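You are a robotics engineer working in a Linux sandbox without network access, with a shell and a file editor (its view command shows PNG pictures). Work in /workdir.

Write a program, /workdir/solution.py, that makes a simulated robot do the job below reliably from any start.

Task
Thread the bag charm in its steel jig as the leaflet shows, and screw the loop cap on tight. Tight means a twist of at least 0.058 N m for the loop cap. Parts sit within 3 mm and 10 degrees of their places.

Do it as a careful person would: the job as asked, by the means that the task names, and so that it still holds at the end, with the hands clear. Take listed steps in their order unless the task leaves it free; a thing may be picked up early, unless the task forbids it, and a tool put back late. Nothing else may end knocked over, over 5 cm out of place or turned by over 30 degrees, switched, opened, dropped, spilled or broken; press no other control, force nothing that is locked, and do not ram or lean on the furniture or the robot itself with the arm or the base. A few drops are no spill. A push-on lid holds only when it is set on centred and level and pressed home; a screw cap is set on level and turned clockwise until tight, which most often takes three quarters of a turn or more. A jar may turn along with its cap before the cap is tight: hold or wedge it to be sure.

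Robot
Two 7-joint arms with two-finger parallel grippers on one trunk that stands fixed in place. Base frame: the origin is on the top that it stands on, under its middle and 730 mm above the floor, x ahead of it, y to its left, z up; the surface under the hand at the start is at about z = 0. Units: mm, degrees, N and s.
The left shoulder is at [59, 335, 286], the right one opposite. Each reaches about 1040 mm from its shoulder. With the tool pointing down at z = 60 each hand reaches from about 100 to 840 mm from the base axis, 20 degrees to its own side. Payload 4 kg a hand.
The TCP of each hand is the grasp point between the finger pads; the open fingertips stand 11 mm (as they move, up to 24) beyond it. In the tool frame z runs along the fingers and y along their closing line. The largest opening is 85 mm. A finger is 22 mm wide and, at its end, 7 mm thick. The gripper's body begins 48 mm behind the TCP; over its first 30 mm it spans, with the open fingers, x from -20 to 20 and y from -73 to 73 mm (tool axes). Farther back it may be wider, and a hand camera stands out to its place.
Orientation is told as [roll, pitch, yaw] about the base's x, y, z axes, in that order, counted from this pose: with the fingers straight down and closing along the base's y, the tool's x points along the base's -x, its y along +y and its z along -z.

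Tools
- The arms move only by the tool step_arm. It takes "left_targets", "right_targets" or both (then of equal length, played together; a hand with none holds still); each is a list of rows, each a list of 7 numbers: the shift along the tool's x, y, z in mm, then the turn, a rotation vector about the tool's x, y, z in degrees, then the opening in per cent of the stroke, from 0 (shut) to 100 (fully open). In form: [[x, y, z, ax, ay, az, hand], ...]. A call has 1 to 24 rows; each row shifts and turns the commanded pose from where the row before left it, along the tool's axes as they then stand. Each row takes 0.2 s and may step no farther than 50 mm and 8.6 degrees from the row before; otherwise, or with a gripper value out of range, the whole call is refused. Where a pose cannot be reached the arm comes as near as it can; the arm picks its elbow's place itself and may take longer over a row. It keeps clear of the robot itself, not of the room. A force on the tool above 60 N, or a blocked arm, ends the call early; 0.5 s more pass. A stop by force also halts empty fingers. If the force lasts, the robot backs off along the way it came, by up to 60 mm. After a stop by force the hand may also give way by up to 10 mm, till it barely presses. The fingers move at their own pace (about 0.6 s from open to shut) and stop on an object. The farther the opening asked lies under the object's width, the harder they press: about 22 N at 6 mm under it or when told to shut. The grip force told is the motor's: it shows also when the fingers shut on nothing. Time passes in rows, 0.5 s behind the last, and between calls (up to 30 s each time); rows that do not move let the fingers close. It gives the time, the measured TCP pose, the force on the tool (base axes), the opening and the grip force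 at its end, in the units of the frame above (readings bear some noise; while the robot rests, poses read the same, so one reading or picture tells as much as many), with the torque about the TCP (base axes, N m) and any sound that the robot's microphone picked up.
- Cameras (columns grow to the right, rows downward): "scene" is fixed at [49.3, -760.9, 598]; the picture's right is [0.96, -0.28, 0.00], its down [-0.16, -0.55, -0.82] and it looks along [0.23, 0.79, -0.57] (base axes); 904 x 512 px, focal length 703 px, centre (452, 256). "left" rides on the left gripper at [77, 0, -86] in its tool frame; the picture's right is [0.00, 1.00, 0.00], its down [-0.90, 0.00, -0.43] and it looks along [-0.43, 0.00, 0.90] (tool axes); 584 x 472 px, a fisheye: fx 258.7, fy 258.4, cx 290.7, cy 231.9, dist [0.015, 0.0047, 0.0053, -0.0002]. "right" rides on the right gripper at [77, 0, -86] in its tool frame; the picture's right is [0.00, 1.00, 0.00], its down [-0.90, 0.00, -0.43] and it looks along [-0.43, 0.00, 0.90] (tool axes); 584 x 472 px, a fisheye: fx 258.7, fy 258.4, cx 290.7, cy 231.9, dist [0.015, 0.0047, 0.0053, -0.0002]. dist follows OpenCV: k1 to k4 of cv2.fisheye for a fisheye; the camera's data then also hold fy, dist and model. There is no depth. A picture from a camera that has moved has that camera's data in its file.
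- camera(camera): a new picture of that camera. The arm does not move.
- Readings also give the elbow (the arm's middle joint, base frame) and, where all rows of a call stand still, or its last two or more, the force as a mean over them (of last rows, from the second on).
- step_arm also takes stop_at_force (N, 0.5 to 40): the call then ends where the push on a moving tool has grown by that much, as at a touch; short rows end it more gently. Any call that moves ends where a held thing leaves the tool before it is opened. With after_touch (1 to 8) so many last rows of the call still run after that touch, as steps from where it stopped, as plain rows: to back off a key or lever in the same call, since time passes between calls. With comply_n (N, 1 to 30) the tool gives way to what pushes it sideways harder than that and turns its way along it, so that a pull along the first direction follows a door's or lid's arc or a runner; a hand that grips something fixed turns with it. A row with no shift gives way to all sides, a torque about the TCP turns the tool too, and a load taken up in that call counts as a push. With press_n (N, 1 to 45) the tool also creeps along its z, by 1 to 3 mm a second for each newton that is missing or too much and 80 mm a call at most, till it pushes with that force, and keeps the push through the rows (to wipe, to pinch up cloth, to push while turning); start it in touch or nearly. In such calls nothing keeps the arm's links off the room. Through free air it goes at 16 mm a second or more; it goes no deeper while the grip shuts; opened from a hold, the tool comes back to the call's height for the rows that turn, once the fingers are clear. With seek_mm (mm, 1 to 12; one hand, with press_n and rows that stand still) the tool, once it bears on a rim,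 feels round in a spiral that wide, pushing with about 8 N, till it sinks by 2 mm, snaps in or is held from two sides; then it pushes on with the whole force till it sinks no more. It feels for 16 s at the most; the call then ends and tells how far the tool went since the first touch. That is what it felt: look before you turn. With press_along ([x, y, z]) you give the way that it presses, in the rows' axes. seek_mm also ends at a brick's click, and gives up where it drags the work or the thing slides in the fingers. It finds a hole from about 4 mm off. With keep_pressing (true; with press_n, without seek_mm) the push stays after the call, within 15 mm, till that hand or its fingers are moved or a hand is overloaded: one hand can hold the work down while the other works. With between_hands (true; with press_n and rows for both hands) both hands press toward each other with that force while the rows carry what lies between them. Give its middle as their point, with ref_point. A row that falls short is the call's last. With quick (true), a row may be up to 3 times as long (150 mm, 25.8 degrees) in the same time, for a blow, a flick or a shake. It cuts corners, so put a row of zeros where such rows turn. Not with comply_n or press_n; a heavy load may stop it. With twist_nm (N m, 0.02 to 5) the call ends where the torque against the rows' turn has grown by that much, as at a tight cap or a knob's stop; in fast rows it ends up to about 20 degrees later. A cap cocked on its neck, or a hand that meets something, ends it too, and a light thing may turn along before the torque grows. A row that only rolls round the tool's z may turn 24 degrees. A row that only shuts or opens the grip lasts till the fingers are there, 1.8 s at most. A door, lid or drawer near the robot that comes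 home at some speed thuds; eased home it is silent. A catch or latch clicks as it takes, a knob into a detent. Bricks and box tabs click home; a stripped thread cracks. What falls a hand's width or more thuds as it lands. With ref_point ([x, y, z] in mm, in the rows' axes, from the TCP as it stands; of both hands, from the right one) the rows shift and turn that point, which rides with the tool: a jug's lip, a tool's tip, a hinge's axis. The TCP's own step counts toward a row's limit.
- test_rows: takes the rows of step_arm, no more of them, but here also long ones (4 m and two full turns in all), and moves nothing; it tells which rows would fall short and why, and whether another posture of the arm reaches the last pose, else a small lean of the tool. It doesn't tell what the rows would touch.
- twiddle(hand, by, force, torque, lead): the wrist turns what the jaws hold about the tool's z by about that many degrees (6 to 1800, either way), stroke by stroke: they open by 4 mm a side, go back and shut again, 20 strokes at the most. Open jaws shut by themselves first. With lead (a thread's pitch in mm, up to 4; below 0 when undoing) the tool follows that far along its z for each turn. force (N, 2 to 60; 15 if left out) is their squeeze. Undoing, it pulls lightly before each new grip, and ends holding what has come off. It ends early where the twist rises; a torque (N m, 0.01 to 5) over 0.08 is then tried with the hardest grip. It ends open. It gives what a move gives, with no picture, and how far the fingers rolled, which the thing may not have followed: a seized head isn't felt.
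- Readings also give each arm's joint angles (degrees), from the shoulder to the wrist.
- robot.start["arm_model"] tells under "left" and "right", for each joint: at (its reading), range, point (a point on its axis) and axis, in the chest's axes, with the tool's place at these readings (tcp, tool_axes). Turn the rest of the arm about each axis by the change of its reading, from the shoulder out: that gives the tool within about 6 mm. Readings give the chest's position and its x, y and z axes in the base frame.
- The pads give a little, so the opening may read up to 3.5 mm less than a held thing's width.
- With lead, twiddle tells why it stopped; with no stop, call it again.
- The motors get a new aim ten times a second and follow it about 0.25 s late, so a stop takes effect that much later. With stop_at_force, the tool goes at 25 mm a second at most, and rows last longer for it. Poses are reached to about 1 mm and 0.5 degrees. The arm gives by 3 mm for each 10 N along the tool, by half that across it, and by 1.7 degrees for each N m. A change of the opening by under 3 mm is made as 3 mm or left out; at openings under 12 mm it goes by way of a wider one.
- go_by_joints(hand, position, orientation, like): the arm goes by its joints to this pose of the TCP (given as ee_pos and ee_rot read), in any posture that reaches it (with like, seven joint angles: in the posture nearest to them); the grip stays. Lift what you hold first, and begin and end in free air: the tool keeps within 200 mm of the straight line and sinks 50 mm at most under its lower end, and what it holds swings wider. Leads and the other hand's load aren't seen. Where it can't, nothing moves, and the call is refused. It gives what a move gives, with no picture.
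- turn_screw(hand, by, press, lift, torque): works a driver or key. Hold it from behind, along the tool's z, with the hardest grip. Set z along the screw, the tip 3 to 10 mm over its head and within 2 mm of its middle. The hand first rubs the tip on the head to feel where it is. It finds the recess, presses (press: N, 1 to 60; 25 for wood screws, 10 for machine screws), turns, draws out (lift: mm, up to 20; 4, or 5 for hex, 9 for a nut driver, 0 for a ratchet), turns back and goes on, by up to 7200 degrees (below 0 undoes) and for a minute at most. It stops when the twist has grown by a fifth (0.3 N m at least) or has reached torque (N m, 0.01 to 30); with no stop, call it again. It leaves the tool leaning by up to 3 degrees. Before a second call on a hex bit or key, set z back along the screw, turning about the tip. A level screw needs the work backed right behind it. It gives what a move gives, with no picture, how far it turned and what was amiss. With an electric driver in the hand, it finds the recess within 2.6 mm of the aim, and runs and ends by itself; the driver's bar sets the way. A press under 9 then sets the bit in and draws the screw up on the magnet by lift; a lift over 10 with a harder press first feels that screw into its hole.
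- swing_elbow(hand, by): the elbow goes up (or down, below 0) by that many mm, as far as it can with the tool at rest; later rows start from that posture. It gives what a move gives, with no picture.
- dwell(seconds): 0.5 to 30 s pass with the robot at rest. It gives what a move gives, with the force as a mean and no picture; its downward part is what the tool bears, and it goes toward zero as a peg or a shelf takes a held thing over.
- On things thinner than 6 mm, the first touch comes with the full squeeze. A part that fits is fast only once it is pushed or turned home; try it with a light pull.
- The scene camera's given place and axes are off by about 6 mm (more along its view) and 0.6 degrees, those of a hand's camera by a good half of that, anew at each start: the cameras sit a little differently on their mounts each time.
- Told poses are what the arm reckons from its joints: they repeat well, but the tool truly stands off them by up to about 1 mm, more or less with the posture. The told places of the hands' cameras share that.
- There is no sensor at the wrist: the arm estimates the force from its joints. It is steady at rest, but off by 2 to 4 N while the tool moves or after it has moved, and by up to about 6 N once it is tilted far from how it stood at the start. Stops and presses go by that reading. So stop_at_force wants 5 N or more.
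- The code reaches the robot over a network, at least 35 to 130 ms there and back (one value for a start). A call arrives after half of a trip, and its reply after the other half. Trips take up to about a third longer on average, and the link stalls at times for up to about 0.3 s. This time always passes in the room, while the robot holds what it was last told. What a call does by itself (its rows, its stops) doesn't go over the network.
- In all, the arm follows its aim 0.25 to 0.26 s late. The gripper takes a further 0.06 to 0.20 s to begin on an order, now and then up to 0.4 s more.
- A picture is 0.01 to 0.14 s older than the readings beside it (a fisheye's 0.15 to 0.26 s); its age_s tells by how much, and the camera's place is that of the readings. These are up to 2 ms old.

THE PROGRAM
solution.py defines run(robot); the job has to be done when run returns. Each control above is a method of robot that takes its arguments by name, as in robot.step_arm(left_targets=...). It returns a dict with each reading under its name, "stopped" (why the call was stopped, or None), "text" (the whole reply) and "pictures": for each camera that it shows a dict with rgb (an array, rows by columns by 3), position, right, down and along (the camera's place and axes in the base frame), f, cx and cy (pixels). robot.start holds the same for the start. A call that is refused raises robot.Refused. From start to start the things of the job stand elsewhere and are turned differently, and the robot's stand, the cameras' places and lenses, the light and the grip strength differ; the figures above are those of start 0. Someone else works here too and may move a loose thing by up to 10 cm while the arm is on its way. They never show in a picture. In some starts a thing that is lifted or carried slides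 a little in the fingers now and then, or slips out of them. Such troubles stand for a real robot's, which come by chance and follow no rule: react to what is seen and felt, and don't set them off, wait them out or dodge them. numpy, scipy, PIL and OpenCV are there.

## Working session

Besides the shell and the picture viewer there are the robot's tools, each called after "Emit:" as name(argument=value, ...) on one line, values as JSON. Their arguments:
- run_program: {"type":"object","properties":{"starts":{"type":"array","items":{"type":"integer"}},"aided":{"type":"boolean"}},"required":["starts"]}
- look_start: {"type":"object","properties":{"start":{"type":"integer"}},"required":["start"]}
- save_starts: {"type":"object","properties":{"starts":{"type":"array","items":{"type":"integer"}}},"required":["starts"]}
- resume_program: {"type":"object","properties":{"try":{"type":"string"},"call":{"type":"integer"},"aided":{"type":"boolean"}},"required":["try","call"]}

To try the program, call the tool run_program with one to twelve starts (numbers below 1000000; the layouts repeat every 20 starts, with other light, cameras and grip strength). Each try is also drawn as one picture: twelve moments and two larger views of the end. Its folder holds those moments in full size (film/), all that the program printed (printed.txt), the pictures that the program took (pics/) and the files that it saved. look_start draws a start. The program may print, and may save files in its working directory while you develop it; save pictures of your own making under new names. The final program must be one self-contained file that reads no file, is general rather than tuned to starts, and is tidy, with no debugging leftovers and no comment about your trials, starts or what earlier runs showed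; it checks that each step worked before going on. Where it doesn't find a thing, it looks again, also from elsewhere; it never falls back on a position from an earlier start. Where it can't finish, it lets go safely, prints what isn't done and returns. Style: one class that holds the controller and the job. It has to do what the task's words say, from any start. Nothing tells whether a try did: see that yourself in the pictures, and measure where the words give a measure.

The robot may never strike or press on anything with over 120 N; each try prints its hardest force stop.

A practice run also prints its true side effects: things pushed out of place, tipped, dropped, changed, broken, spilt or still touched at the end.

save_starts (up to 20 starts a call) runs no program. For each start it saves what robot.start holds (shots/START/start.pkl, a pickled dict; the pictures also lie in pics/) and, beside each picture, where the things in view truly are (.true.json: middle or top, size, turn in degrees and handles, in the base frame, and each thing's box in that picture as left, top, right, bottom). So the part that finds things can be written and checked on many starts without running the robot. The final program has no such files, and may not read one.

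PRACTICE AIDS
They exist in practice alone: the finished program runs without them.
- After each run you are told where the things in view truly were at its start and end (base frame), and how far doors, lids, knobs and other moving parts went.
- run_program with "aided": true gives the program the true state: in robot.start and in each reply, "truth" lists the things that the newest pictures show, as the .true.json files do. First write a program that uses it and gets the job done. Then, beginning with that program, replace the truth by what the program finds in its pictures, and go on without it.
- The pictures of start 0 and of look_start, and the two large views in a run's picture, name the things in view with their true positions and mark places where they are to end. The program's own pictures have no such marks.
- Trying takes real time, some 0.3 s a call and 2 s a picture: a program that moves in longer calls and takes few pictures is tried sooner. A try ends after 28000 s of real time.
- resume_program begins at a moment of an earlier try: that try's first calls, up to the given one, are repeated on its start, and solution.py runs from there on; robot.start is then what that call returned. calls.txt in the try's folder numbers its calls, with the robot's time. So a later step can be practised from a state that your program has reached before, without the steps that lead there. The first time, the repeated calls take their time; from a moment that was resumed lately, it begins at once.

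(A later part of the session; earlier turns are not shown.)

View /workdir/runs/063_start192/film.png

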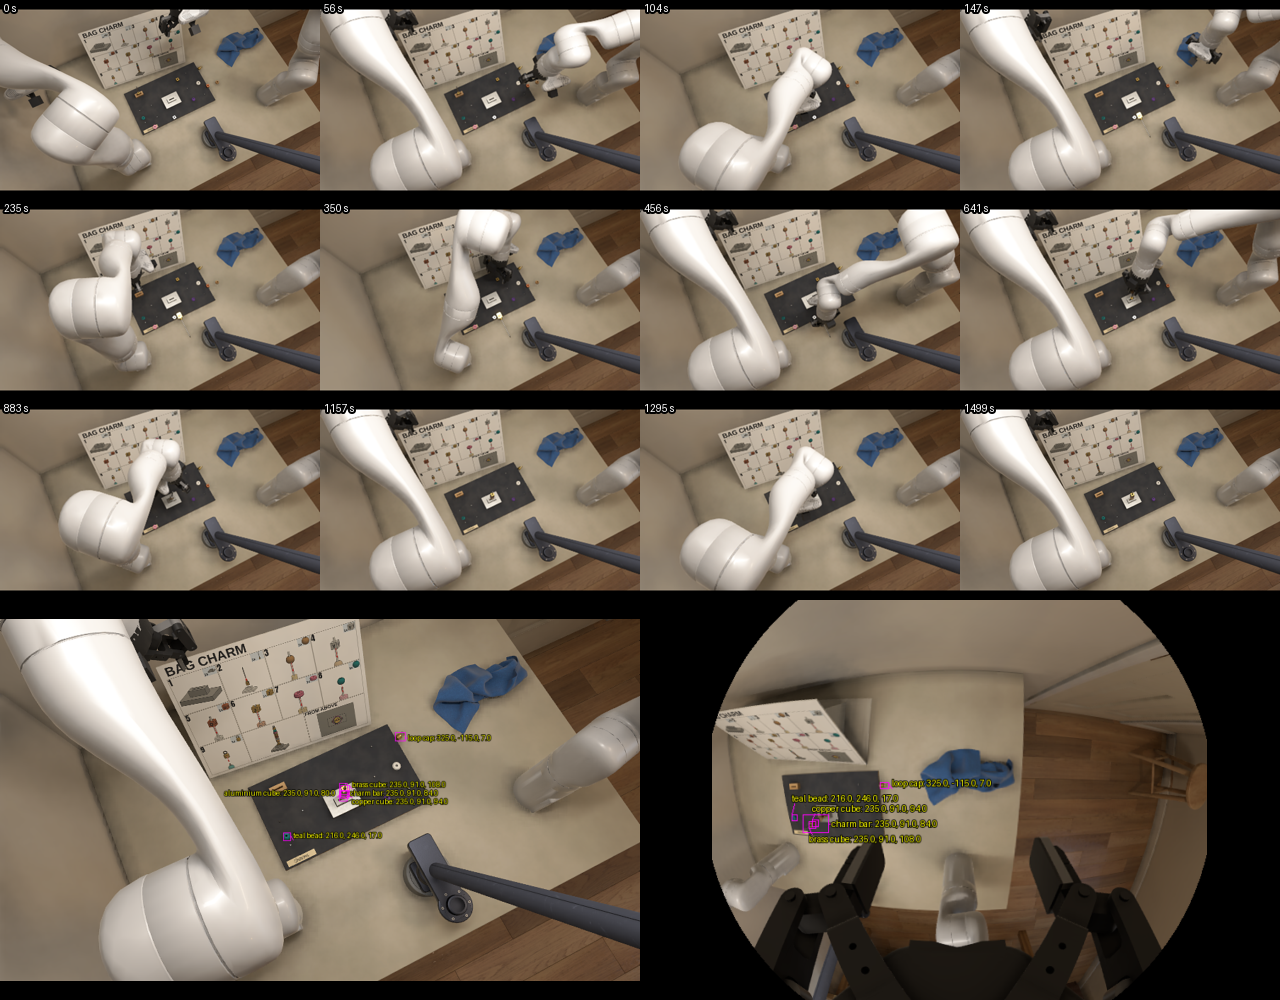

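```bash
cd /workdir && cp solution.py good_063.py && rm -rf src_063 && cp -r src src_063 && cat src/00_head.py src/10_motion.py
```

```text
"""Threads the bag charm in its jig and screws the loop cap on. Units: mm, degrees, N."""
from collections import namedtuple
from contextlib import suppress
from functools import partial
from itertools import product
from operator import attrgetter
from types import SimpleNamespace as Record

import cv2
import numpy as np
from scipy import ndimage
from scipy.sparse.csgraph import dijkstra
from scipy.spatial.distance import cdist
from scipy.spatial.transform import Rotation

HANDS = ("right", "left")
SIDE = {"left": 1.0, "right": -1.0}
X, Y, Z = np.eye(3)
DOWN = np.diag([-1.0, 1.0, -1.0])

# The gripper in its tool frame: the widest opening, the pads' far end and half width, the body's front, the camera.
STROKE, PAD_END, PAD_HALF, PALM = 85.0, 24.0, 11.0, -48.0
LENS = np.array([77.0, 0.0, -86.0])
EMPTY = np.zeros((0, 4))

# The work board (half length, half width, height) and what is fitted to it, in the board's frame.
BOARD = np.array([110.0, 190.0, 9.0])
JIG_AT, HOLDER_AT = np.array([-20.0, 0.0, 0.0]), np.array([72.0, 125.0, 0.0])
PINS = [(x, y) for x in (-62.0, 0.0) for y in (-155.0, -95.0, 95.0, 155.0)] + [(72.0, -125.0)]
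PLATE_TOP, JIG_TOP, SLOT_FLOOR = 19.0, 37.0, 21.0
LEAFLET_LEAN = 30.0

# The bar, measured from its foot.
BAR_LENGTH, COLLAR_TOP = 127.0, 36.0

# The cap: the TCP's height for a grip on its body and on its loop, its thread's pitch, the twist that is tight (N m),
# and the yaw to set it on with, so that its loop ends about in line with the bar's tag.
CAP_GRIP, LOOP_GRIP, PITCH, TIGHT, LOOP_YAW = 168.0, 179.0, 0.7, 0.058, 155.0

# Planning costs: laying a part down to take it anew, and a grasp that is only good for dragging.
DETOUR, SHAKY = 9.0, 200.0

# Hues as log(red / green), log(green / blue) against the table's.
HUES = {"wood": (0.18, 0.25), "aluminium": (-0.02, -0.07), "copper": (0.43, 0.32), "brass": (0.14, 0.49),
        "pink": (0.41, -0.24), "teal": (-1.06, -0.1), "purple": (0.35, -0.8)}

# The parts in the leaflet's order. A part's frame has z along the bar. Its bulk lies that far up from its middle,
# contrast tells how plainly its outline shows, and a reversible part may go on either way up.
BAR, TOP_CUBE, CAP = "charm bar", "brass cube", "loop cap"
Part = namedtuple("Part", "shape colour width height bulk contrast reversible letter", defaults=[0, 1, False, None])
PARTS = {
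    BAR: Part("bar", "brass", 3.2, BAR_LENGTH, bulk=-48.0, contrast=0.7),
    "wooden bead": Part("ball", "wood", 18.0, 16.0, reversible=True),
    "aluminium cube": Part("cube", "aluminium", 14.0, 14.0, letter="Y"),
    "copper cube": Part("cube", "copper", 14.0, 14.0, reversible=True, letter="O"),
    TOP_CUBE: Part("cube", "brass", 14.0, 14.0, letter="J"),
    "pink bead": Part("disc", "pink", 20.0, 10.0, reversible=True),
    "teal bead": Part("ball", "teal", 17.0, 15.0, reversible=True),
    CAP: Part("cap", "brass", 14.0, 14.0, bulk=3.0),
}
LOOK_ALIKES = {BAR: [TOP_CUBE, CAP], "aluminium cube": ["pink bead"], TOP_CUBE: [CAP], CAP: [TOP_CUBE]}
LETTERS = {
    "Y": [[(0, -3.7), (0, -2), (0, -0.3), (1.25, 1.6), (2.5, 3.5)], [(0, -0.3), (-1.25, 1.6), (-2.5, 3.5)]],
    "O": [[(2.9 * np.cos(angle), 3.3 * np.sin(angle)) for angle in np.linspace(0, 2 * np.pi, 11)]],
    "J": [[(-0.6, 3.1), (1.5, 3.1), (1.5, 0.5), (1.5, -2.1), (0.7, -3.2), (-1.1, -3.2), (-2.2, -1.9)]],
}


class Failed(Exception):
    """A step that did not work."""


class OutOfReach(Failed):
    """A pose that an arm cannot take, or has no clear way to."""


class Lost(Exception):
    """A thing that cannot be found."""


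def unit(v):
    v = np.asarray(v, float)
    return v / (np.linalg.norm(v, axis=-1, keepdims=True) + 1e-12)


def turn(axis, angle):
    """Rotation matrices about an axis, for one angle or many."""
    return Rotation.from_rotvec(np.multiply.outer(angle, axis), degrees=True).as_matrix()


def heading(v):
    return np.degrees(np.arctan2(v[..., 1], v[..., 0]))


def frame(z, near_x):
    """Axes (as columns) with the given z, and x as near as can be to near_x."""
    z = unit(z)
    y = unit(np.cross(z, near_x))
    return np.stack([np.cross(y, z), y, np.broadcast_to(z, y.shape)], -1)


class CharmJob:
    """Finds each part with the hand cameras, threads it by sight and touch, and tightens the cap."""

    def __init__(self, robot):
        self.robot, self.state = robot, robot.start
        self.random = np.random.default_rng(0)
        self.read_arms()
        self.aim = {hand: self.pose(hand) for hand in HANDS}
        self.opening = dict.fromkeys(HANDS, STROKE)
        self.load = dict.fromkeys(HANDS, EMPTY)
        self.lens = dict.fromkeys(HANDS, np.zeros(6))
        self.trail = dict.fromkeys(HANDS, ())
        self.equations, self.table_hue, self.last_seen, self.done = {}, {}, {}, []
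        self.doubted, self.inverted = np.inf, False
        self.board = self.jig = self.bar = self.leaflet = self.map = None

    # ------------------------------------------------------------------ arm model

    def read_arms(self):
        """Takes the shoulders, link lengths and joint ranges from the robot's own model."""
        self.arm = {}
        for hand in HANDS:
            model = self.robot.start["arm_model"][hand]
            point = np.array(model["point"] + [model["tcp"]]) + self.state["chest position"]
            shoulder = np.array([*point[0, :2], point[1, 2]])
            lengths = np.linalg.norm(np.diff([shoulder, *point[3::2]], axis=0), axis=1)
            self.arm[hand] = Record(shoulder=shoulder, lengths=lengths, range=np.array(model["range"]))

    def postures(self, hand, pos, axes):
        """Elbow-up joint angles for many tool poses, and how far each is from a limit or a singularity."""
        arm, side = self.arm[hand], SIDE[hand]
        upper, fore, tool = arm.lengths
        pos, axes = np.reshape(pos, (-1, 3)), np.reshape(axes, (-1, 3, 3))
        reach = pos - tool * axes[:, :, 2] - arm.shoulder
        span, out = np.linalg.norm(reach, axis=1), np.hypot(reach[:, 0], reach[:, 1])
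        swing = np.degrees(np.arctan2(reach[:, 1], reach[:, 0]))
        elbow = np.arccos(np.clip((span ** 2 - upper ** 2 - fore ** 2) / (2 * upper * fore), -1, 1))
        lean = np.arctan2(out, reach[:, 2]) - np.arctan2(fore * np.sin(elbow), upper + fore * np.cos(elbow))
        lean, elbow = np.degrees(lean), np.degrees(elbow)
        rest = np.swapaxes(turn(Z, swing) @ turn(Y, lean + elbow), 1, 2) @ axes * [-1, -1, 1]
        flip = np.where(rest[:, 0, 2] < -0.8 * np.hypot(rest[:, 0, 2], rest[:, 1, 2]), -1, 1)
        wrist = np.degrees([np.arctan2(flip * rest[:, 1, 2], flip * rest[:, 0, 2]),
                            flip * np.arccos(np.clip(rest[:, 2, 2], -1, 1)),
                            np.arctan2(flip * rest[:, 2, 1], -flip * rest[:, 2, 0])])
        joints = np.stack([-side * swing, lean, 0 * lean, elbow, side * wrist[0], wrist[1], side * wrist[2]], 1)
        room = np.minimum(joints - arm.range[:, 0], arm.range[:, 1] - joints)
        ease = np.min([room[:, 1:6].min(1), room[:, 6] / 2, abs(wrist[1]) - 6, elbow - 20, (out - 90) / 3,
                       (135 - abs(swing)) / 2], axis=0)
        return joints, ease

    def chain(self, hand, joints):
        """Elbow, wrist, tool place and tool axes for many postures."""
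        arm, side = self.arm[hand], SIDE[hand]
        q = (np.reshape(joints, (-1, 7)) * [-side, 1, side, 1, side, 1, side]).T
        upper = turn(Z, q[0]) @ turn(Y, q[1]) @ turn(Z, q[2])
        fore = upper @ turn(Y, q[3]) @ turn(Z, q[4])
        axes = fore @ turn(Y, q[5]) @ turn(Z, q[6]) * [-1, -1, 1]
        elbow = arm.shoulder + arm.lengths[0] * upper[:, :, 2]
        wrist = elbow + arm.lengths[1] * fore[:, :, 2]
        return elbow, wrist, wrist + arm.lengths[2] * axes[:, :, 2], axes

    @staticmethod
    def finger_end(gap):
        """How far the fingertips stand beyond the TCP at an opening."""
        return PAD_END - 57.0 + np.sqrt(57.0 ** 2 - (gap / 2 - 6.2) ** 2)

    def finger_balls(self, gap):
        """The two fingers as balls (x, y, z, radius) in the tool frame."""
        end, half = self.finger_end(gap), gap / 2
        rim = [*product(np.linspace(-PAD_HALF, PAD_HALF, 9), [0]), *product((-PAD_HALF, PAD_HALF), (3, 6, 9, 13))]
        balls = [(x, half + y, end - z, 0) for x, z in rim for y in (0, 7)]
        balls += [(x, half + 8, end - z, 8) for x in (-4, 4) for z in (18, 30)]
        return np.concatenate([balls, np.multiply(balls, [1, -1, 1, 1])])

    @staticmethod
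    def hand_balls(gap):
        """The knuckles, body, cameras and wrist as balls in the tool frame."""
        half = gap / 2
        paired = [(0, half + 18, -26, 20), (0, half + 22, -45, 20), (0, 45, -62, 24), (0, 18, -72, 24),
                  (68, 24, -158, 27)]
        middle = [(0, 0, z, 41) for z in range(-105, -290, -25)]
        middle += [(85, 0, -103, 26), (55, 0, -125, 15), (-45, 0, -110, 28)]
        return np.concatenate([paired, np.multiply(paired, [1, -1, 1, 1]), middle])

    def tool_balls(self, gap):
        return np.concatenate([self.hand_balls(gap), self.finger_balls(gap)[::3]])

    @staticmethod
    def carried(balls, pos, axes):
        """Tool-frame balls in the base frame, for many tool poses."""
        centres = np.reshape(pos, (-1, 1, 3)) + balls[:, :3] @ np.swapaxes(np.reshape(axes, (-1, 3, 3)), 1, 2)
        return np.concatenate([centres, np.broadcast_to(balls[:, 3:], (*centres.shape[:2], 1))], 2)

    def arm_balls(self, hand, joints, tool):
        """The arm's links and the given tool balls in the base frame, for many postures."""
        elbow, wrist, pos, axes = self.chain(hand, joints)
        shoulder = self.arm[hand].shoulder
        links = [(shoulder + t * (elbow - shoulder), r) for t, r in ((0.5, 55), (0.75, 62), (1, 76))]
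        links += [(elbow + t * (wrist - elbow), r) for t, r in ((0.25, 62), (0.5, 50), (0.75, 48), (1, 60))]
        links = np.stack([np.column_stack([c, np.full(len(c), r)]) for c, r in links], 1)
        return np.concatenate([links, self.carried(tool, pos, axes)], 1)

    # ------------------------------------------------------------------ keeping clear

    def on_board(self, place):
        return self.board.pos + self.board.axes @ place

    def filled(self):
        """How far up from its foot the bar is covered."""
        return COLLAR_TOP + sum(PARTS[name].height for name in self.done if name != BAR)

    def fixtures(self):
        """The robot's stand, the walls and the leaflet as boxes (origin, axes, low corner, high corner)."""
        boxes = [(0 * Z, axes, (-45, -12, 0), (45, 12, 82)) for axes in turn(Z, np.arange(0, 180, 30.0))]
        boxes += [(0 * Z, np.eye(3), (-125, -24, z), (x, 24, 118)) for x, z in ((0, 0), (52, 50), (74, 82))]
        boxes.append((110 * Z, turn(Y, -13.0), (-24, -20, 0), (18, 20, 900)))
        boxes.append((110 * Z, turn(Y, -13.0), (-90, -90, 740), (90, 90, 950)))
        if self.board:
            boxes += [(self.board.pos, self.board.axes, low, high) for low, high in (
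                ((-2000, 515, 0), (2000, 900, 2000)), ((-2000, -1200, 0), (2000, -640, 2000)),
                ((385, -2000, 0), (900, 2000, 2000)))]
        if self.leaflet:
            boxes.append((self.leaflet.pos, self.leaflet.axes, (-1, -220, 0), (150, 220, 310)))
        return boxes

    def obstacles(self, with_bar):
        """All boxes that the arms keep off."""
        boxes = self.fixtures() + [(np.zeros(3), np.eye(3), (-2000, -2000, -500), (2000, 2000, 0))]
        if self.board:
            local = [(-BOARD, BOARD), (HOLDER_AT - (10, 19, 0), HOLDER_AT + (10, 19, 23))]
            local += [((x - 2, y - 2, 0), (x + 2, y + 2, 17)) for x, y in PINS]
            boxes += [(self.board.pos, self.board.axes, low, high) for low, high in local]
        if self.jig:
            boxes += [(self.jig.pos, self.jig.axes, (-x, -y, 0), (x, y, z))
                      for x, y, z in ((31, 41, PLATE_TOP), (11, 21, JIG_TOP))]
        if self.bar and with_bar:
            boxes += [(self.bar.pos, self.bar.axes, (-r, -r, 0), (r, r, z))
                      for r, z in ((9, self.filled() + 15 * (CAP in self.done)), (3, BAR_LENGTH))]
        return boxes

    @staticmethod
    def distances(points, boxes):
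        """How far each point is from each box; negative inside it."""
        origins, axes, low, high = (np.float32(column) for column in zip(*boxes))
        middles = np.einsum("bi,bij->jb", origins, axes) + (low + high).T / 2
        out = abs(np.float32(points) @ axes.T - middles[:, None]) - (high - low).T[:, None] / 2
        return np.sqrt(np.square(np.maximum(out, 0)).sum(0)) + np.minimum(out.max(0), 0)

    def clearance(self, hand, balls, with_bar=True):
        """For many sets of balls, the least distance of each set to every obstacle and to the other arm."""
        centres, radii = balls[..., :3], balls[..., 3]
        boxes = self.distances(centres.reshape(-1, 3), self.obstacles(with_bar)).reshape(*radii.shape, -1)
        gaps = list((boxes - radii[..., None]).min(1).T)
        for arm in self.arm.values():
            offset = centres - arm.shoulder
            column = np.hypot(np.hypot(offset[..., 0], offset[..., 1]), np.maximum(offset[..., 2], 0)) - 50
            gaps.append((np.minimum(column, np.linalg.norm(offset, axis=2) - 76) - radii).min(1))
        other = self.other(hand)
        bulk = np.array([(0, 0, -25, 75), (25, 0, -125, 90), (0, 0, -230, 55)])
        if self.pose(other)[0][2] < 400:
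            bulk = np.concatenate([self.hand_balls(self.gap(other)), [(0, 0, 6, 20 + self.gap(other) / 2)]])
        apart = [(np.linalg.norm(centres - ball[:3], axis=2) - ball[3] - radii).min(1)
                 for ball in self.arm_balls(other, self.joints(other), bulk)[0]]
        return np.stack(gaps + [np.min(apart, 0) - 15], 1)

    def rate_poses(self, hand, pos, axes, gap, with_bar=True, fingers=True):
        """A cost for each tool pose: infinite out of reach or too near something, zero when easy."""
        joints, ease = self.postures(hand, pos, axes)
        cost = np.full(len(joints), np.inf)
        good = ease > 3
        if good.any():
            tool = self.tool_balls(gap) if fingers else self.hand_balls(gap)
            room = self.clearance(hand, self.arm_balls(hand, joints[good], tool), with_bar).min(1)
            squeeze = np.maximum(1 - ease[good] / 18, 0) ** 2 + np.maximum(1 - room / 30, 0) ** 2
            cost[good] = np.where(room > 4, 3 * squeeze, np.inf)
        return cost

    def room_at(self, hand, joints):
        """The clearances of an arm and its load, for many postures."""
        tool = np.concatenate([self.tool_balls(self.opening[hand]), self.load[hand]])
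        return self.clearance(hand, self.arm_balls(hand, joints, tool))

    def way_is_clear(self, hand, start, end):
        """Whether the straight way between two postures keeps about as far off everything as its ends do."""
        room = self.room_at(hand, np.linspace(start, end, int(abs(end - start).max()) + 8))
        ends = np.minimum(room[0], room[-1])
        return bool((room >= np.minimum(np.minimum(0.6 * ends, ends - 1), 20)).all())

    # ------------------------------------------------------------------ moving

    @staticmethod
    def other(hand):
        return HANDS[1 - HANDS.index(hand)]

    def joints(self, hand):
        return np.array(self.state[hand + "_joint angles"])

    def pose(self, hand):
        """The measured place and axes of a tool."""
        axes = Rotation.from_euler("xyz", self.state[hand + "_ee_rot"], degrees=True).as_matrix() @ DOWN
        return np.array(self.state[hand + "_ee_pos"]), axes

    def gap(self, hand):
        return self.state[hand + "_finger_gap"]

    @staticmethod
    def rest_pose(hand):
        return np.array([390.0, 325.0 * SIDE[hand], 510.0]), turn(Y, -10.0) @ turn(Z, 180.0) @ DOWN

    def hop(self, hand, pos, axes, joints, splits=3):
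        """One straight move by the joints. Where the tool would bow out far, the robot takes a way of its own
        choosing: such a move, or one that it refuses, is made in halves."""
        way = np.linspace(self.joints(hand), joints, 9)
        _, _, places, turns = self.chain(hand, way)
        sag = min(places[0, 2], pos[2]) - places[:, 2].min()
        bow = np.linalg.norm(places - np.linspace(places[0], pos, 9), axis=1).max()
        if sag < 35 and bow < 170:
            angles = Rotation.from_matrix(axes @ DOWN).as_euler("xyz", degrees=True)
            with suppress(self.robot.Refused):
                self.state = self.robot.go_by_joints(hand=hand, position=pos.tolist(), orientation=angles.tolist(),
                                                     like=joints.tolist())
                self.trail[hand] = [self.aim[hand], *self.trail[hand][:11]]
                self.aim[hand] = self.pose(hand) if self.state["stopped"] else (pos, axes)
                if self.state["stopped"]:
                    raise Failed(f"the {hand} arm was stopped on its way ({self.state['stopped']})")
                return
        if not splits:
            raise OutOfReach(f"the {hand} arm cannot get there")
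        self.hop(hand, places[4], turns[4], way[4], splits - 1)
        self.hop(hand, pos, axes, joints, splits - 1)

    def waypoints(self, hand, here, goal):
        """Poses that a way may pass: the last ones taken, some over and round its ends, and a grid over the work."""
        stops = list(self.trail[hand])
        for pos, axes in (here, goal):
            level = frame(-Z, axes[:, 0])
            stops += [(pos - 50 * axes[:, 2], axes), (pos + (90, 0, 50), axes)]
            stops += zip(pos + self.random.normal((20, 0, 80), 50, (20, 3)),
                         turn(self.random.normal(0, 15, (20, 3)), 1.0) @ axes)
            for height in (90, 150, 210, 270, 340):
                if height > pos[2]:
                    stops.append((np.array([*pos[:2], height]), axes))
                stops.append((np.array([*(pos - 150 * axes[:, 2])[:2], height]), level))
            for x, y, z in ((300, 0, 230), (400, 100, 300), (250, 100, 320), (330, 250, 340), (300, -100, 230),
                            (180, -60, 210), (200, -170, 130), (330, -180, 200)):
                stops.append((np.array([x, y * SIDE[hand], z], float), level))
        return stops

    def travel(self, hand, pos, axes):
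        """Takes the tool to a pose in free air by the shortest clear chain of joint moves."""
        stops = [self.aim[hand], (pos, axes)] + self.waypoints(hand, self.aim[hand], (pos, axes))
        joints, ease = self.postures(hand, [p for p, _ in stops], [a for _, a in stops])
        joints[0], ease[0] = self.joints(hand), 1
        room = self.room_at(hand, joints).min(1)
        room[:2] = np.inf
        usable, toll = (ease > 0) & (room > 3), 12 + 3 * np.maximum(24 - room, 0)
        length = toll[:, None] + toll + np.linalg.norm((joints[:, None] - joints) * (1, 1, 1, 1, 0.5, 0.7, 0.3), axis=2)
        length *= np.outer(usable, usable)
        clear = set()
        while True:
            after = dijkstra(length, indices=1, return_predecessors=True)[1]
            if after[0] < 0:
                raise OutOfReach(f"no clear way for the {hand} arm")
            route = [0]
            while route[-1] != 1:
                route.append(after[route[-1]])
            for leg in sorted(zip(route, route[1:]), key=min):
                if leg not in clear and not self.way_is_clear(hand, *joints[list(leg)]):
                    length[leg] = length[leg[::-1]] = 0
                    break
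                clear.add(leg)
            else:
                break
        for stop in route[1:]:
            self.hop(hand, *stops[stop], joints[stop])

    def park(self, hand):
        pos, axes = self.rest_pose(hand)
        if np.linalg.norm(self.pose(hand)[0] - pos) > 5:
            self.travel(hand, pos, axes)

    def play(self, hand, rows, **options):
        """Plays rows of shifts and turns with the opening that was last asked for."""
        opening = 100 * self.opening[hand] / STROKE
        self.state = self.robot.step_arm(**{hand + "_targets": [[*map(float, row), opening] for row in rows]},
                                         **options)

    def slide(self, hand, pos, axes=None, step=10.0, **options):
        """Moves the tool in a straight line. Tells whether it went all the way."""
        start, start_axes = self.aim[hand]
        axes = start_axes if axes is None else axes
        shift = pos - start
        spin = Rotation.from_matrix(start_axes.T @ axes).as_rotvec(degrees=True)
        count = int(np.clip(np.ceil(max(np.linalg.norm(shift) / step, np.linalg.norm(spin) / 5)), 1, 24))
        self.play(hand, [[*shift @ start_axes @ turn(spin, i / count) / count, *spin / count]
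                         for i in range(count)], **options)
        reached = self.pose(hand)
        if self.state["stopped"]:
            pos = start + unit(shift) * ((reached[0] - start) @ unit(shift))
        on_line = np.linalg.norm(reached[0] - pos) < 3 and abs(reached[1] - axes).max() < 0.03
        self.aim[hand] = (pos, axes) if on_line else reached
        return on_line and not self.state["stopped"]

    def shift(self, hand, by, **options):
        return self.slide(hand, self.aim[hand][0] + by, **options)

    def set_grip(self, hand, gap):
        self.opening[hand] = float(gap)
        self.play(hand, [np.zeros(6)])

    def feel(self, hand):
        """The mean force and torque on a tool at rest."""
        self.state = self.robot.dwell(seconds=1.5)
        return np.array([*self.state[hand + "_ft_force"], *self.state[hand + "_ft_torque"]])

    def easiest(self, hand, pos, axes, cost=0.0):
        """Of many tool poses the one that costs least with the way to it."""
        pos, axes = np.array(pos), np.array(axes)
        effort = abs(self.postures(hand, pos, axes)[0] - self.joints(hand)).max(1) / 150
        cost = cost + effort + self.rate_poses(hand, pos, axes, self.opening[hand])
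        if np.isinf(cost.min()):
            raise OutOfReach(f"the {hand} hand cannot get there")
        return pos[cost.argmin()], axes[cost.argmin()]
```

```bash
cd /workdir && cat src/40_job.py | head -330
```

```text
    # ------------------------------------------------------------------ the job

    def survey(self):
        """Finds the board, the leaflet and the jig, fits both cameras and maps the loose parts."""
        for hand in HANDS:
            self.park(hand)
        views = [self.snap(hand) for hand in HANDS]
        self.board = next(filter(None, map(self.find_board, views)), None)
        for hand in HANDS:
            if not self.board:
                views += self.look(hand, 290 * X, Z, 480)
                self.board = self.find_board(views[-1])
        if not self.board:
            raise Lost("the work board is nowhere to be seen")
        self.find_leaflet(views)
        self.bar = self.bar_in_holder()
        views += self.look_around()
        self.calibrate(views)
        self.bar = self.bar_in_holder()
        self.find_leaflet(views)
        self.find_jig(views[2:], Record(pos=self.on_board(JIG_AT), axes=self.board.axes))
        self.lay_out_map()
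        for hand in HANDS:
            self.learn_table(hand, [view for view in views if view.hand == hand])
        for view in views:
            self.remember(view)

    def bar_in_holder(self):
        return Record(pos=self.on_board(HOLDER_AT + BOARD[2] * Z), axes=self.board.axes)

    def bar_in_jig(self):
        return Record(pos=self.jig.pos + SLOT_FLOOR * Z, axes=self.jig.axes)

    def sight_bar(self, hand, pos, axes):
        """Two pictures, from far apart, of what is under the fingers at a tool pose; the tool ends at that pose."""
        steps = np.array(list(product((65, 45, 25, 0, -25, -45, -65), (30, 0, -20, -40, -60), (0, 25))))
        places = pos + steps @ [axes[:, 1], axes[:, 2] * (1, 1, 0), Z]
        balls = np.vstack([self.tool_balls(self.gap(hand)), (0, 0, 18, 14)])
        balls, sights = balls[balls[:, 2] > PALM], unit((pos - 35 * Z - places) @ axes + 18 * Z - LENS)
        past = (np.linalg.norm(np.cross(balls[:, :3] - LENS, sights[:, None]), axis=2) - balls[:, 3]).min(1)
        views, last = [], pos
        for _ in range(2):
            cost = np.maximum(14 - past, 0) ** 2 / 16 + steps[:, 2] / 8 - abs((places - last) @ axes[:, 1]) / 10
            last = self.easiest(hand, places, [axes] * len(places), cost)[0]
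            self.travel(hand, last, axes)
            views.append(self.snap(hand))
        self.travel(hand, pos, axes)
        return views

    def fit_bar(self, views, foot):
        """How the standing bar leans."""
        return self.refit("rod", views, Record(pos=foot, axes=self.jig.axes), [0.1 * X, 0.1 * Y], [0.6 * X, 0.8 * Y])

    def fit_jig(self, views):
        found = self.refit("jig", views, self.jig, [0.7 * X, 0.7 * Y], [Z])
        if found.mark > 1.1:
            self.jig = found

    def keep_hold(self, hand):
        """Checks that there is still something between the fingers."""
        if self.gap(hand) < 1.5:
            raise Failed("the part has slipped from the fingers")

    def peck(self, hand, name, held, place, sinks=(0, 0), slow_from=11):
        """Lowers a held part until it meets its mate, which should be when its middle is at the place. Gives how far
        the tool was off its aim, or None if the part has sunk in by one of the given depths. The camera cannot tell
        how far along its line of sight a part sits in the fingers, but the height of a miss does."""
        axes = self.aim[hand][1]
        pos = place - axes @ held.pos
        self.slide(hand, np.array([*pos[:2], min(self.aim[hand][0][2], pos[2] + slow_from)]), step=5)
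        self.slide(hand, pos - 11 * Z, step=1, stop_at_force=6)
        self.keep_hold(hand)
        off = self.pose(hand)[0] - pos
        if sinks[0] < -off[2] < sinks[1]:
            return None
        sight = axes @ unit(LENS - self.bulk(name, held)) if abs(off[2]) > 2 else Z
        early = off[2] if off[2] > -8 else 0.0
        held.pos = held.pos - early * np.array([*sight[:2] / max(sight[2], 0.7), 1]) @ axes
        self.slide(hand, pos + (5 + max(early, 0)) * Z, step=5)
        return off * (1, 1, 0)

    def feel_in(self, hand, name, held, place, tries):
        """Tries a held part on its mate at the likeliest spots round a place. Tells whether it has sunk in."""
        play, sinks = {BAR: (0.8, (7, 20)), CAP: (1.3, (3, 8))}.get(name, (1.3, (7, 20)))
        level = frame(Z, np.cross(self.aim[hand][1][:, 1], Z))
        offsets = play / 3 * np.stack(np.meshgrid(*[np.arange(-12, 13)] * 2, 0), -1)[:, :, 0]
        chance, lag = (1 + (((offsets @ level)[..., :2] / (1.2, 0.9)) ** 2).sum(-1)) ** -2, 0
        for _ in range(tries):
            aim = offsets.reshape(-1, 3)[ndimage.gaussian_filter(chance, 1.7, mode="constant").argmax()] - lag
            off = self.peck(hand, name, held, place + aim, sinks)
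            if off is None:
                return True
            chance *= 1 - 0.95 * np.exp(-(np.linalg.norm(offsets - aim - off, axis=-1) / play) ** 4)
            lag = (lag + off) / 2
        return False

    def take_up(self, hand, name, held, height):
        """Lifts the part that the fingers have shut on."""
        self.load[hand] = np.array([(*held.pos + held.axes @ point, 12) for point in self.spine(name)])
        self.shift(hand, height * Z, step=8)
        self.keep_hold(hand)

    def draw_bar(self):
        """Takes the standing bar by the tip. Gives the hand and the bar's pose in the tool."""
        foot, grip = self.bar.pos, (BAR_LENGTH - 6) * Z
        places = [base + grip + lift * Z for base in (foot, self.jig.pos + SLOT_FLOOR * Z) for lift in (0, 50)]
        hand, axes = min(product(HANDS, self.board.axes @ turn(Z, np.array([90.0, -90.0])) @ DOWN),
                         key=lambda way: self.rate_poses(way[0], places, [way[1]] * 4, 30, with_bar=False).sum())
        self.park(self.other(hand))
        self.set_grip(hand, 40)
        bar = self.fit_bar(self.sight_bar(hand, places[1], axes), foot)
        # A bar that is not seen is still felt for, as the arms will no longer keep off a place found empty.
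        seen = bar.mark > 0.7
        bar = bar if seen else self.bar
        if self.slide(hand, foot + bar.axes @ grip * (0, 1, 1), stop_at_force=8):
            self.set_grip(hand, 0)
        elif seen:
            raise Failed("something is in the way of the fingers")
        if not 1.5 < self.gap(hand) < 6:
            self.bar = None
            raise Failed("it does not stand where it should")
        plumb = frame(bar.axes[:, 2] * (0, 1, 1), self.board.axes[:, 0])
        held = Record(pos=(bar.pos + BAR_LENGTH / 2 * plumb[:, 2] - self.pose(hand)[0]) @ axes * (1, 0, 1),
                      axes=axes.T @ plumb)
        self.take_up(hand, BAR, held, 45)
        self.bar = None
        return hand, held

    def nudge(self, name, thing, stroke):
        """Pushes a part along with shut fingertips."""
        hand, ahead = stroke.hand, stroke.axes[:, 2]
        self.set_grip(hand, 3)
        self.travel(hand, stroke.pos - 40 * ahead, stroke.axes)
        self.shift(hand, 20 * ahead)
        if not self.slide(hand, stroke.pos, step=3, stop_at_force=8):
            self.shift(hand, 1.5 * Z)
        if np.linalg.norm(self.pose(hand)[0] - stroke.pos) > 3.5:
            raise Failed("something is in the way of the fingers")
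        self.shift(hand, stroke.way, step=2, stop_at_force=9)
        self.shift(hand, -40 * ahead)
        self.forget(self.bulk(name, thing))
        self.note_place(hand, name, self.bulk(name, thing) + 0.7 * stroke.way)

    def note_place(self, hand, name, place):
        """Enters a part that has just been moved in the map."""
        self.last_seen[name] = place
        self.forget(place)
        for view in self.look(hand, place, Z, 180):
            self.remember(view)

    def pick(self, name, thing, grasp):
        """Takes up a loose part and gives its pose in the tool; with a shaky grasp, only drags it into the open."""
        hand, axes = grasp.hand, grasp.axes
        self.set_grip(hand, grasp.gap)
        self.travel(hand, grasp.pos - 30 * axes[:, 2], axes)
        view = self.snap(hand)
        seen = self.refit(name, [view], thing, [0.5 * X, 0.5 * Y], [1.5 * Z], behind_fingers=False)
        if seen.mark < 0.75 * PARTS[name].contrast or np.linalg.norm(seen.pos - thing.pos) > 4.5:
            # The part may have been moved. If it is found at the same place again, only this view of it is poor.
            seen, doubted, self.doubted = thing, self.doubted, thing.pos
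            if np.linalg.norm(thing.pos - doubted) > 3:
                self.remember(view)
                raise Failed("it is not to be seen where it lay")
        goal = seen.pos - axes @ grasp.seat
        self.slide(hand, goal - 20 * axes[:, 2])
        self.slide(hand, goal, step=3, stop_at_force=8)
        if np.linalg.norm(self.pose(hand)[0] - goal) > 2.5:
            raise Failed("something is in the way of the fingers")
        self.set_grip(hand, 0)
        if grasp.cost > SHAKY:
            self.shift(hand, grasp.way + Z, step=3, stop_at_force=9)
            self.let_go(hand, grasp.gap)
            self.note_place(hand, name, self.bulk(name, seen) + grasp.way)
            return None
        if not -3.5 < self.gap(hand) - grasp.width < 2:
            raise Failed("the fingers have not closed on it squarely")
        pos, axes = self.pose(hand)
        held = Record(pos=(seen.pos - pos) @ axes * (1, 0, 1), axes=grasp.axes.T @ thing.axes)
        self.take_up(hand, name, held, 25)
        self.forget(self.bulk(name, seen))
        return held

    def fit_held(self, name, views, held):
        """Corrects how a part sits in the fingers, and checks that it is the right one and the right way up. Gives
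        how far it is seen to have moved."""
        pos, axes = views[0].tool
        views = [Record(**{**vars(views[0]), "tones": view.tones}) for view in views]
        across = axes @ unit(np.cross(Y, LENS - self.bulk(name, held)))
        shape = PARTS[name].shape
        turns = 4 * axes.T if shape == "ball" else [{"bar": 1.0, "cap": 0.3}.get(shape, 2.5) * axes[:, 1]]
        guess = Record(pos=pos + axes @ held.pos, axes=axes @ held.axes)
        found = self.refit(name, views, guess, [1.3 * across], turns, behind_fingers=name == BAR)
        moved = np.linalg.norm(found.pos - guess.pos)
        if (found.mark < 1.1 * PARTS[name].contrast or moved > (13 if name == BAR else 6.5)
                or found.axes[:, 2] @ guess.axes[:, 2] < np.cos(np.radians(15))):
            raise Failed("it has shifted in the fingers")
        held.pos, held.axes = (found.pos - pos) @ axes, axes.T @ found.axes
        # Any metal can look grey from close by, so only another true colour speaks against a part.
        share = {colour: self.share_of(colour, views, self.bulk(name, found)) for colour in HUES}
        strongest = max(share[colour] for colour in HUES if colour != "aluminium")
        if name != BAR and strongest > share[PARTS[name].colour] + 0.25:
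            raise Failed("the fingers hold some other part")
        if shape == "cube" and not PARTS[name].reversible:
            upright, inverted = self.match(self.outline(name), views, np.array([found.pos] * 2),
                                           found.axes @ [np.eye(3), DOWN], behind_fingers=False)
            if inverted > upright + 0.03:
                held.axes, self.inverted = held.axes @ DOWN, True
                raise Failed("its letter is upside down")
        return moved

    def set_down(self, hand, name, held):
        """Lays a held part on a free place."""
        for pos, axes in self.best_set_down(hand, name, held, self.pose(hand)[0])[1]:
            with suppress(OutOfReach):
                self.travel(hand, pos + 25 * Z, axes)
                break
        else:
            raise Failed("there is no place to lay it down")
        self.keep_hold(hand)
        self.slide(hand, pos, step=3, stop_at_force=6)
        self.let_go(hand)
        place = pos + axes @ self.bulk(name, held)
        if name == BAR and axes[2] @ held.axes[:, 2] > 0.9:
            self.bar = Record(pos=np.array([*place[:2], self.floor(place)]), axes=self.board.axes)
        self.note_place(hand, name, place)

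    def let_go(self, hand, gap=None):
        """Opens the fingers and draws them back."""
        self.set_grip(hand, gap or min(self.gap(hand) + 14, STROKE))
        self.load[hand] = EMPTY
        self.shift(hand, -35 * self.aim[hand][1][:, 2])

    def find_mate(self, name, views):
        """The jig's slot for the bar, the bar's tip for any other part."""
        self.fit_jig(views)
        if name == BAR:
            return self.jig.pos + JIG_TOP * Z
        bar = self.fit_bar(views, self.jig.pos + SLOT_FLOOR * Z)
        if bar.mark < 0.6:
            raise Failed("the bar's tip is not to be seen")
        return bar.pos + BAR_LENGTH * bar.axes[:, 2]

    def insert(self, hand, name, held):
        """Sets a held part on the bar's tip, or the bar in the slot, looking anew after a few misses."""
        part, axes = PARTS[name], self.best_delivery(hand, name, held)[1]
        high = self.jig.pos + ((JIG_TOP if name == BAR else SLOT_FLOOR + BAR_LENGTH) + part.height / 2 + 25) * Z
        for tries in (1, 4, 12):
            views = self.sight_bar(hand, high - axes @ held.pos, axes)
            self.keep_hold(hand)
            mate = self.find_mate(name, views)
            moved = self.fit_held(name, views, held)
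            hole = axes @ held.axes[:, 2]
            slant = np.degrees(np.cross(hole * np.sign(hole[2]), Z))
            if np.linalg.norm(slant) > {"ball": 6, "bar": 1.5}.get(part.shape, 10):
                axes = turn(slant, 1.0) @ axes
                self.slide(hand, high - axes @ held.pos, axes)
            place = mate + part.height / 2 * (axes @ held.axes[:, 2] if name == BAR else Z)
            if name == BAR and moved > 2.5:
                # A bar that has slid down may meet the slot's floor where its rim is expected: the rim is felt first.
                self.peck(hand, name, held, place + 6 * self.jig.axes[:, 0], slow_from=25)
            if name == CAP and tries == 1:
                # The cap sinks in so little that the height of a miss has to be felt first.
                if self.peck(hand, name, held, place + 4.5 * unit(axes[:, 1] * (1, 1, 0)), (4, 8)) is None:
                    return
            elif self.feel_in(hand, name, held, place, tries):
                return
            self.shift(hand, 20 * Z)
        raise Failed("it does not go in")

    def deliver(self, hand, name, held):
        """Takes a held part down to its seat, as far as the hand can follow, and lets it go."""
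        try:
            self.insert(hand, name, held)
        except Failed:
            self.keep_hold(hand)
            self.set_down(hand, name, held)
            raise
        part, (pos, axes) = PARTS[name], self.aim[hand]
        upright, height = -axes[2, 2], (pos + axes @ held.pos)[2]
        place = self.seat_on_bar(name) + (1 + 7 * np.hypot(*axes[:2, 2])) * Z
        if name != BAR:
            place[2] = max(place[2], SLOT_FLOOR + BAR_LENGTH - (held.pos[2] - PALM - 3) / upright)
        place[2] = height if name == CAP else min(place[2], height)
        for _ in range(3):
            if self.slide(hand, place - axes @ held.pos, step=4, stop_at_force=8):
                break
        self.set_grip(hand, max(part.width + 14, 28))
        self.load[hand] = EMPTY
        self.slide(hand, np.array([*self.aim[hand][0][:2], SLOT_FLOOR + BAR_LENGTH + 38 + 20 * upright]))

    def seated(self, hand, name):
        """Whether a part is seen at its seat, from one side or another."""
        guess = Record(pos=self.seat_on_bar(name) + 3 * (name == CAP) * Z, axes=self.jig.axes)
        turns = {BAR: [X, Y], CAP: [40 * Z]}.get(name, [5 * Z])
        for aside in (0.5, 1.5, -0.5):
            views = self.look(hand, guess.pos, unit((-0.6, aside * SIDE[hand], 1)), 200)
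            if views:
                found = self.refit(name, views, guess, [0.8 * X, 0.8 * Y, 0.3 * Z], turns, behind_fingers=False)
                if self.shows(name, views, found) and np.linalg.norm(found.pos - guess.pos) < guess.pos[2] / 22:
                    return True
        return False

    def fetch(self, name, mishaps):
        """Takes up a loose part and gives the hand and its pose in the tool, or pushes it out of a tight spot."""
        thing, hand = self.locate(name)
        # A standing cube's letter is hard to read: what was read in the fingers holds until it lies on its side.
        self.inverted &= abs(thing.axes[2, 2]) > 0.9
        if self.inverted and thing.axes[2, 2] > 0:
            thing.axes = thing.axes @ DOWN
        grasp = self.plan_pick(name, thing, [hand], mishaps)
        if grasp.cost > 3 or mishaps:
            self.park(hand)
            grasp = self.plan_pick(name, thing, HANDS, mishaps)
        for_a_change = mishaps > (0 if grasp.cost > SHAKY else 2) and self.random.random() < 0.4
        if np.isinf(grasp.cost) or (grasp.cost > SHAKY) != for_a_change:
            stroke = self.plan_nudge(name, thing, mishaps)
            if np.isfinite(stroke.cost):
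                self.nudge(name, thing, stroke)
                return None, None
        if np.isinf(grasp.cost):
            raise Failed("there is no room for the fingers")
        return grasp.hand, self.pick(name, thing, grasp)

    def advance(self, name, mishaps):
        """Takes a part a step on: out of a tight spot, onto another side, or to its seat."""
        hand, held = self.draw_bar() if name == BAR and self.bar else self.fetch(name, mishaps)
        if not held:
            return
        direct = self.best_delivery(hand, name, held)[0]
```

```bash
cd /workdir && cat src/40_job.py | tail -n +331; cat src/50_run.py
```

```text
        if direct > DETOUR and direct >= self.best_set_down(hand, name, held, self.pose(hand)[0])[0]:
            self.set_down(hand, name, held)
            return
        try:
            self.deliver(hand, name, held)
        except Failed:
            if np.linalg.norm((self.pose(hand)[0] - self.jig.pos)[:2]) > 35:
                self.bar = self.bar or self.bar_in_holder()
                raise
            self.let_go(hand)
        self.bar = self.bar_in_jig()
        if not self.seated(hand, name):
            raise Failed("it is not in its place")
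        self.done.append(name)

    def thread(self, name):
        """Puts the next part in its place, trying anew after each mishap."""
        mishaps = 0
        for _ in range(40):
            try:
                self.advance(name, mishaps)
            except Failed as mishap:
                print(f"{name}: {mishap}")
                mishaps += 1
                self.clear_hands()
                self.renew_map()
            if name in self.done:
                return
        raise Failed(f"the {name} could not be threaded")

    def square_cubes(self, hand):
        """The cubes spin freely on the bar: lines up their letters by shutting the fingers round all three."""
        width = PARTS[TOP_CUBE].width
        self.park(self.other(hand))
        for yaw in (90, 0):
            self.over_bar(hand, yaw)
            self.fit_jig([self.snap(hand)])
            above = self.aim[hand][0]
            if self.slide(hand, self.jig.pos + (SLOT_FLOOR + BAR_LENGTH + PALM + 5) * Z, step=5, stop_at_force=8):
                self.set_grip(hand, width)
            flush = self.gap(hand) < width + 1.2
            self.set_grip(hand, 40)
            self.slide(hand, above)
            if flush:
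                return
        raise Failed("the cubes could not be lined up")

    def clear_hands(self):
        """Takes the hands off whatever they hold or touch."""
        for hand in HANDS:
            if self.pose(hand)[0][2] < 200:
                self.let_go(hand)
            self.load[hand] = EMPTY

    def hold_jig(self, hand):
        """Presses the jig's plate straight down with shut fingers, from the hand's own side."""
        axes = np.array([turn(Z, swing * SIDE[hand]) @ turn(Y, lean) @ turn(Z, roll) @ DOWN
                         for swing in range(30, 130, 10) for lean, roll in ((62.0, 0.0), (50.0, 90.0), (50.0, 270.0))])
        pos = self.jig.pos + self.jig.axes @ (15, 27 * SIDE[hand], PLATE_TOP + 9) - PAD_END * axes[:, :, 2]
        cost = self.rate_poses(hand, pos - 5 * Z, axes, 0, fingers=False) + 2 * abs(axes[:, 2, 1])
        self.set_grip(hand, 3)
        self.travel(hand, *self.easiest(hand, pos + 18 * Z, axes, cost))
        self.shift(hand, -8 * Z, step=2)
        free = self.feel(hand)[:3]
        self.shift(hand, -18 * Z, step=1, stop_at_force=6)
        for _ in range(8):
            excess = self.feel(hand)[:3] - free - 15 * Z
            if np.linalg.norm(excess * (1, 1, 0.5)) < 1.5:
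                break
            self.shift(hand, 0.3 * excess, step=1)
        if excess[2] < -8:
            raise Failed("the fingers have not met the jig")

    def over_bar(self, hand, yaw, swing=0):
        """Takes the open fingers over the bar, with a yaw from which the wrist can turn clockwise by the swing."""
        above = [self.jig.pos + (CAP_GRIP + 40) * Z] * 2
        axes = self.jig.axes @ turn(Z, yaw + np.array([0, 180.0])) @ DOWN
        midway = self.postures(hand, above, axes)[0][:, 6] + SIDE[hand] * swing / 2
        self.set_grip(hand, 40)
        pos, axes = self.easiest(hand, above, axes, abs(midway) / 10)
        self.travel(hand, pos, axes)
        return axes

    def see_cap(self, views):
        """The yaw of the cap's loop against the jig, and how far the cap leans off the jig's middle."""
        guess = Record(pos=self.jig.pos + (SLOT_FLOOR + BAR_LENGTH - 0.5) * Z, axes=self.jig.axes)
        cap = self.refit(CAP, views, guess, [2 * X, 2 * Y, 0.3 * Z], [40 * Z], count=5000, behind_fingers=False)
        if cap.mark < 0.7:
            raise Failed("the cap is not on the bar")
        return heading(cap.axes[:, 0] @ self.jig.axes), (cap.pos - self.jig.pos) * (1, 1, 0)

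    def spin_cap(self, hand):
        """Runs the cap down its thread by its body, until it resists or no longer follows the fingers."""
        axes, grip, last = self.over_bar(hand, 90, 135), self.jig.pos + CAP_GRIP * Z, None
        self.slide(hand, grip, step=4, stop_at_force=8)
        for stroke in range(20):
            self.state = self.robot.twiddle(hand=hand, by=135, lead=PITCH, torque=0.07)
            resists = "twist" in (self.state["stopped"] or "")
            self.hop(hand, grip, axes, self.postures(hand, grip, axes)[0][0])
            yaw = self.see_cap([self.snap(hand)])[0] if resists or stroke >= 10 else None
            if None not in (yaw, last) and abs((yaw - last + 90) % 180 - 90) < 15 or resists and stroke >= 10:
                self.shift(hand, 40 * Z)
                return
            last = yaw
        raise Failed("the cap does not take its thread")

    def twist_cap(self, hand):
        """Gives the cap its last twist by the loop, if it can be in line with the tag, while the jig is held."""
        yaw = self.see_cap(self.sight_bar(hand, *self.aim[hand]))[0]
        self.park(hand)
        self.hold_jig(self.other(hand))
        axes = self.over_bar(hand, yaw, 90)
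        self.fit_jig([self.snap(hand)])
        loop = self.jig.pos + LOOP_GRIP * Z
        self.slide(hand, loop, step=4, stop_at_force=8)
        self.set_grip(hand, 0)
        if not 2 < self.gap(hand) < 9:
            raise Failed("the fingers have missed the cap's loop")
        slack, thickness = self.feel(hand)[5], self.gap(hand)
        in_line = (yaw - 88) % 180
        for angle in np.arange(in_line if 38 < in_line < 80 else 45, 100, 9):
            self.slide(hand, loop, turn(Z, -angle) @ axes)
            if self.feel(hand)[5] - slack > TIGHT or self.gap(hand) > thickness + 0.35:
                break
        else:
            raise Failed("the cap does not get tight")
        self.slide(hand, loop, turn(Z, 4 - angle) @ axes)
        self.let_go(hand)
        self.shift(self.other(hand), 20 * Z)

    def tighten_cap(self, hand):
        """Screws the cap down and twists it tight, trying anew after a mishap."""
        for _ in range(3):
            try:
                self.park(self.other(hand))
                self.spin_cap(hand)
                self.twist_cap(hand)
                return
            except Failed as mishap:
                print(f"{CAP}: {mishap}")
                self.clear_hands()
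        raise Failed("the cap could not be tightened")

    def straighten_bar(self, hand):
        """The tag has play in its slot: sets the bar upright by shutting the fingers round the cap."""
        self.park(hand)
        self.park(self.other(hand))
        self.over_bar(hand, 90)
        for _ in range(4):
            views = self.sight_bar(hand, *self.aim[hand])
            self.fit_jig(views)
            lean = self.see_cap(views)[1]
            if np.linalg.norm(lean) < 1.8:
                return
            self.over_bar(hand, 90 * (abs(lean[0]) > abs(lean[1])))
            self.slide(hand, self.jig.pos + CAP_GRIP * Z - 0.15 * np.clip(lean, -5, 5), step=4, stop_at_force=8)
            self.set_grip(hand, PARTS[CAP].width + 1)
            self.let_go(hand)
        raise Failed("the bar may still lean a little")

    @staticmethod
    def touch_up(step, hand):
        """Makes a correction that the rest of the job does not depend on."""
        try:
            step(hand)
        except Failed as problem:
            print(f"Left as it is: {problem}.")

    def work(self):
        """Does the whole job, or as much of it as can be done, and leaves the hands clear."""
        try:
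            self.survey()
            hand = "left" if self.jig.pos[1] > 0 else "right"
            for name in PARTS:
                self.thread(name)
                if name == TOP_CUBE:
                    self.touch_up(self.square_cubes, hand)
            self.tighten_cap(hand)
            self.touch_up(self.straighten_bar, hand)
            print("The charm is threaded and its cap is tight.")
        except (Failed, Lost, self.robot.Refused) as problem:
            undone = [f"placing the {name}" for name in PARTS if name not in self.done] + ["tightening the cap"]
            print(f"Stopped, because {problem}. Not done: {', '.join(undone)}.")
            self.clear_hands()
        for hand in sorted(HANDS, key=lambda hand: -self.pose(hand)[0][2]):
            with suppress(Failed):
                self.park(hand)


def run(robot):
    CharmJob(robot).work()
```

```bash
cd /workdir && ls runs/063_start192 && cat runs/063_start192/printed.txt && grep -n -i -E "left the|leaves|slip|thud|lost" runs/063_start192/calls.txt | cut -c1-260 | head -20; sed -n 1,6p runs/063_start192/calls.txt | cut -c1-260
```

```text
calls.txt
film
film.png
pics
printed.txt
solution.py
charm bar: the part has slipped from the fingers
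charm bar: it does not stand where it should
aluminium cube: the part has slipped from the fingers
pink bead: the part has slipped from the fingers
Stopped, because the pink bead is nowhere to be seen. Not done: placing the pink bead, placing the teal bead, placing the loop cap, tightening the cap.
1 7.5 s go_by_joints
2 15.8 s go_by_joints
3 16.9 s dwell
4 16.9 s camera
5 18.1 s dwell
6 18.2 s camera
```

```bash
cd /workdir && grep -n -E "twiddle" runs/063_start191/calls.txt | cut -c1-260; echo; for s in 182 183 184 185 189 193 195 208 214 227; do echo -n "$s: "; grep -c twiddle runs/063_start$s/calls.txt; done
```

```text
397:397 863.9 s twiddle
399:399 878.9 s twiddle
401:401 894.4 s twiddle
403:403 909.7 s twiddle
405:405 925.3 s twiddle
407:407 940.6 s twiddle
409:409 955.7 s twiddle
411:411 971.0 s twiddle
413:413 986.4 s twiddle
415:415 1001.4 s twiddle
417:417 1023.6 s twiddle
472:472 1138.4 s twiddle
476:476 1152.0 s twiddle

182: 11
183: 11
184: 11
185: 11
189: 11
193: 11
195: 11
208: 11
214: 11
227: 11
```

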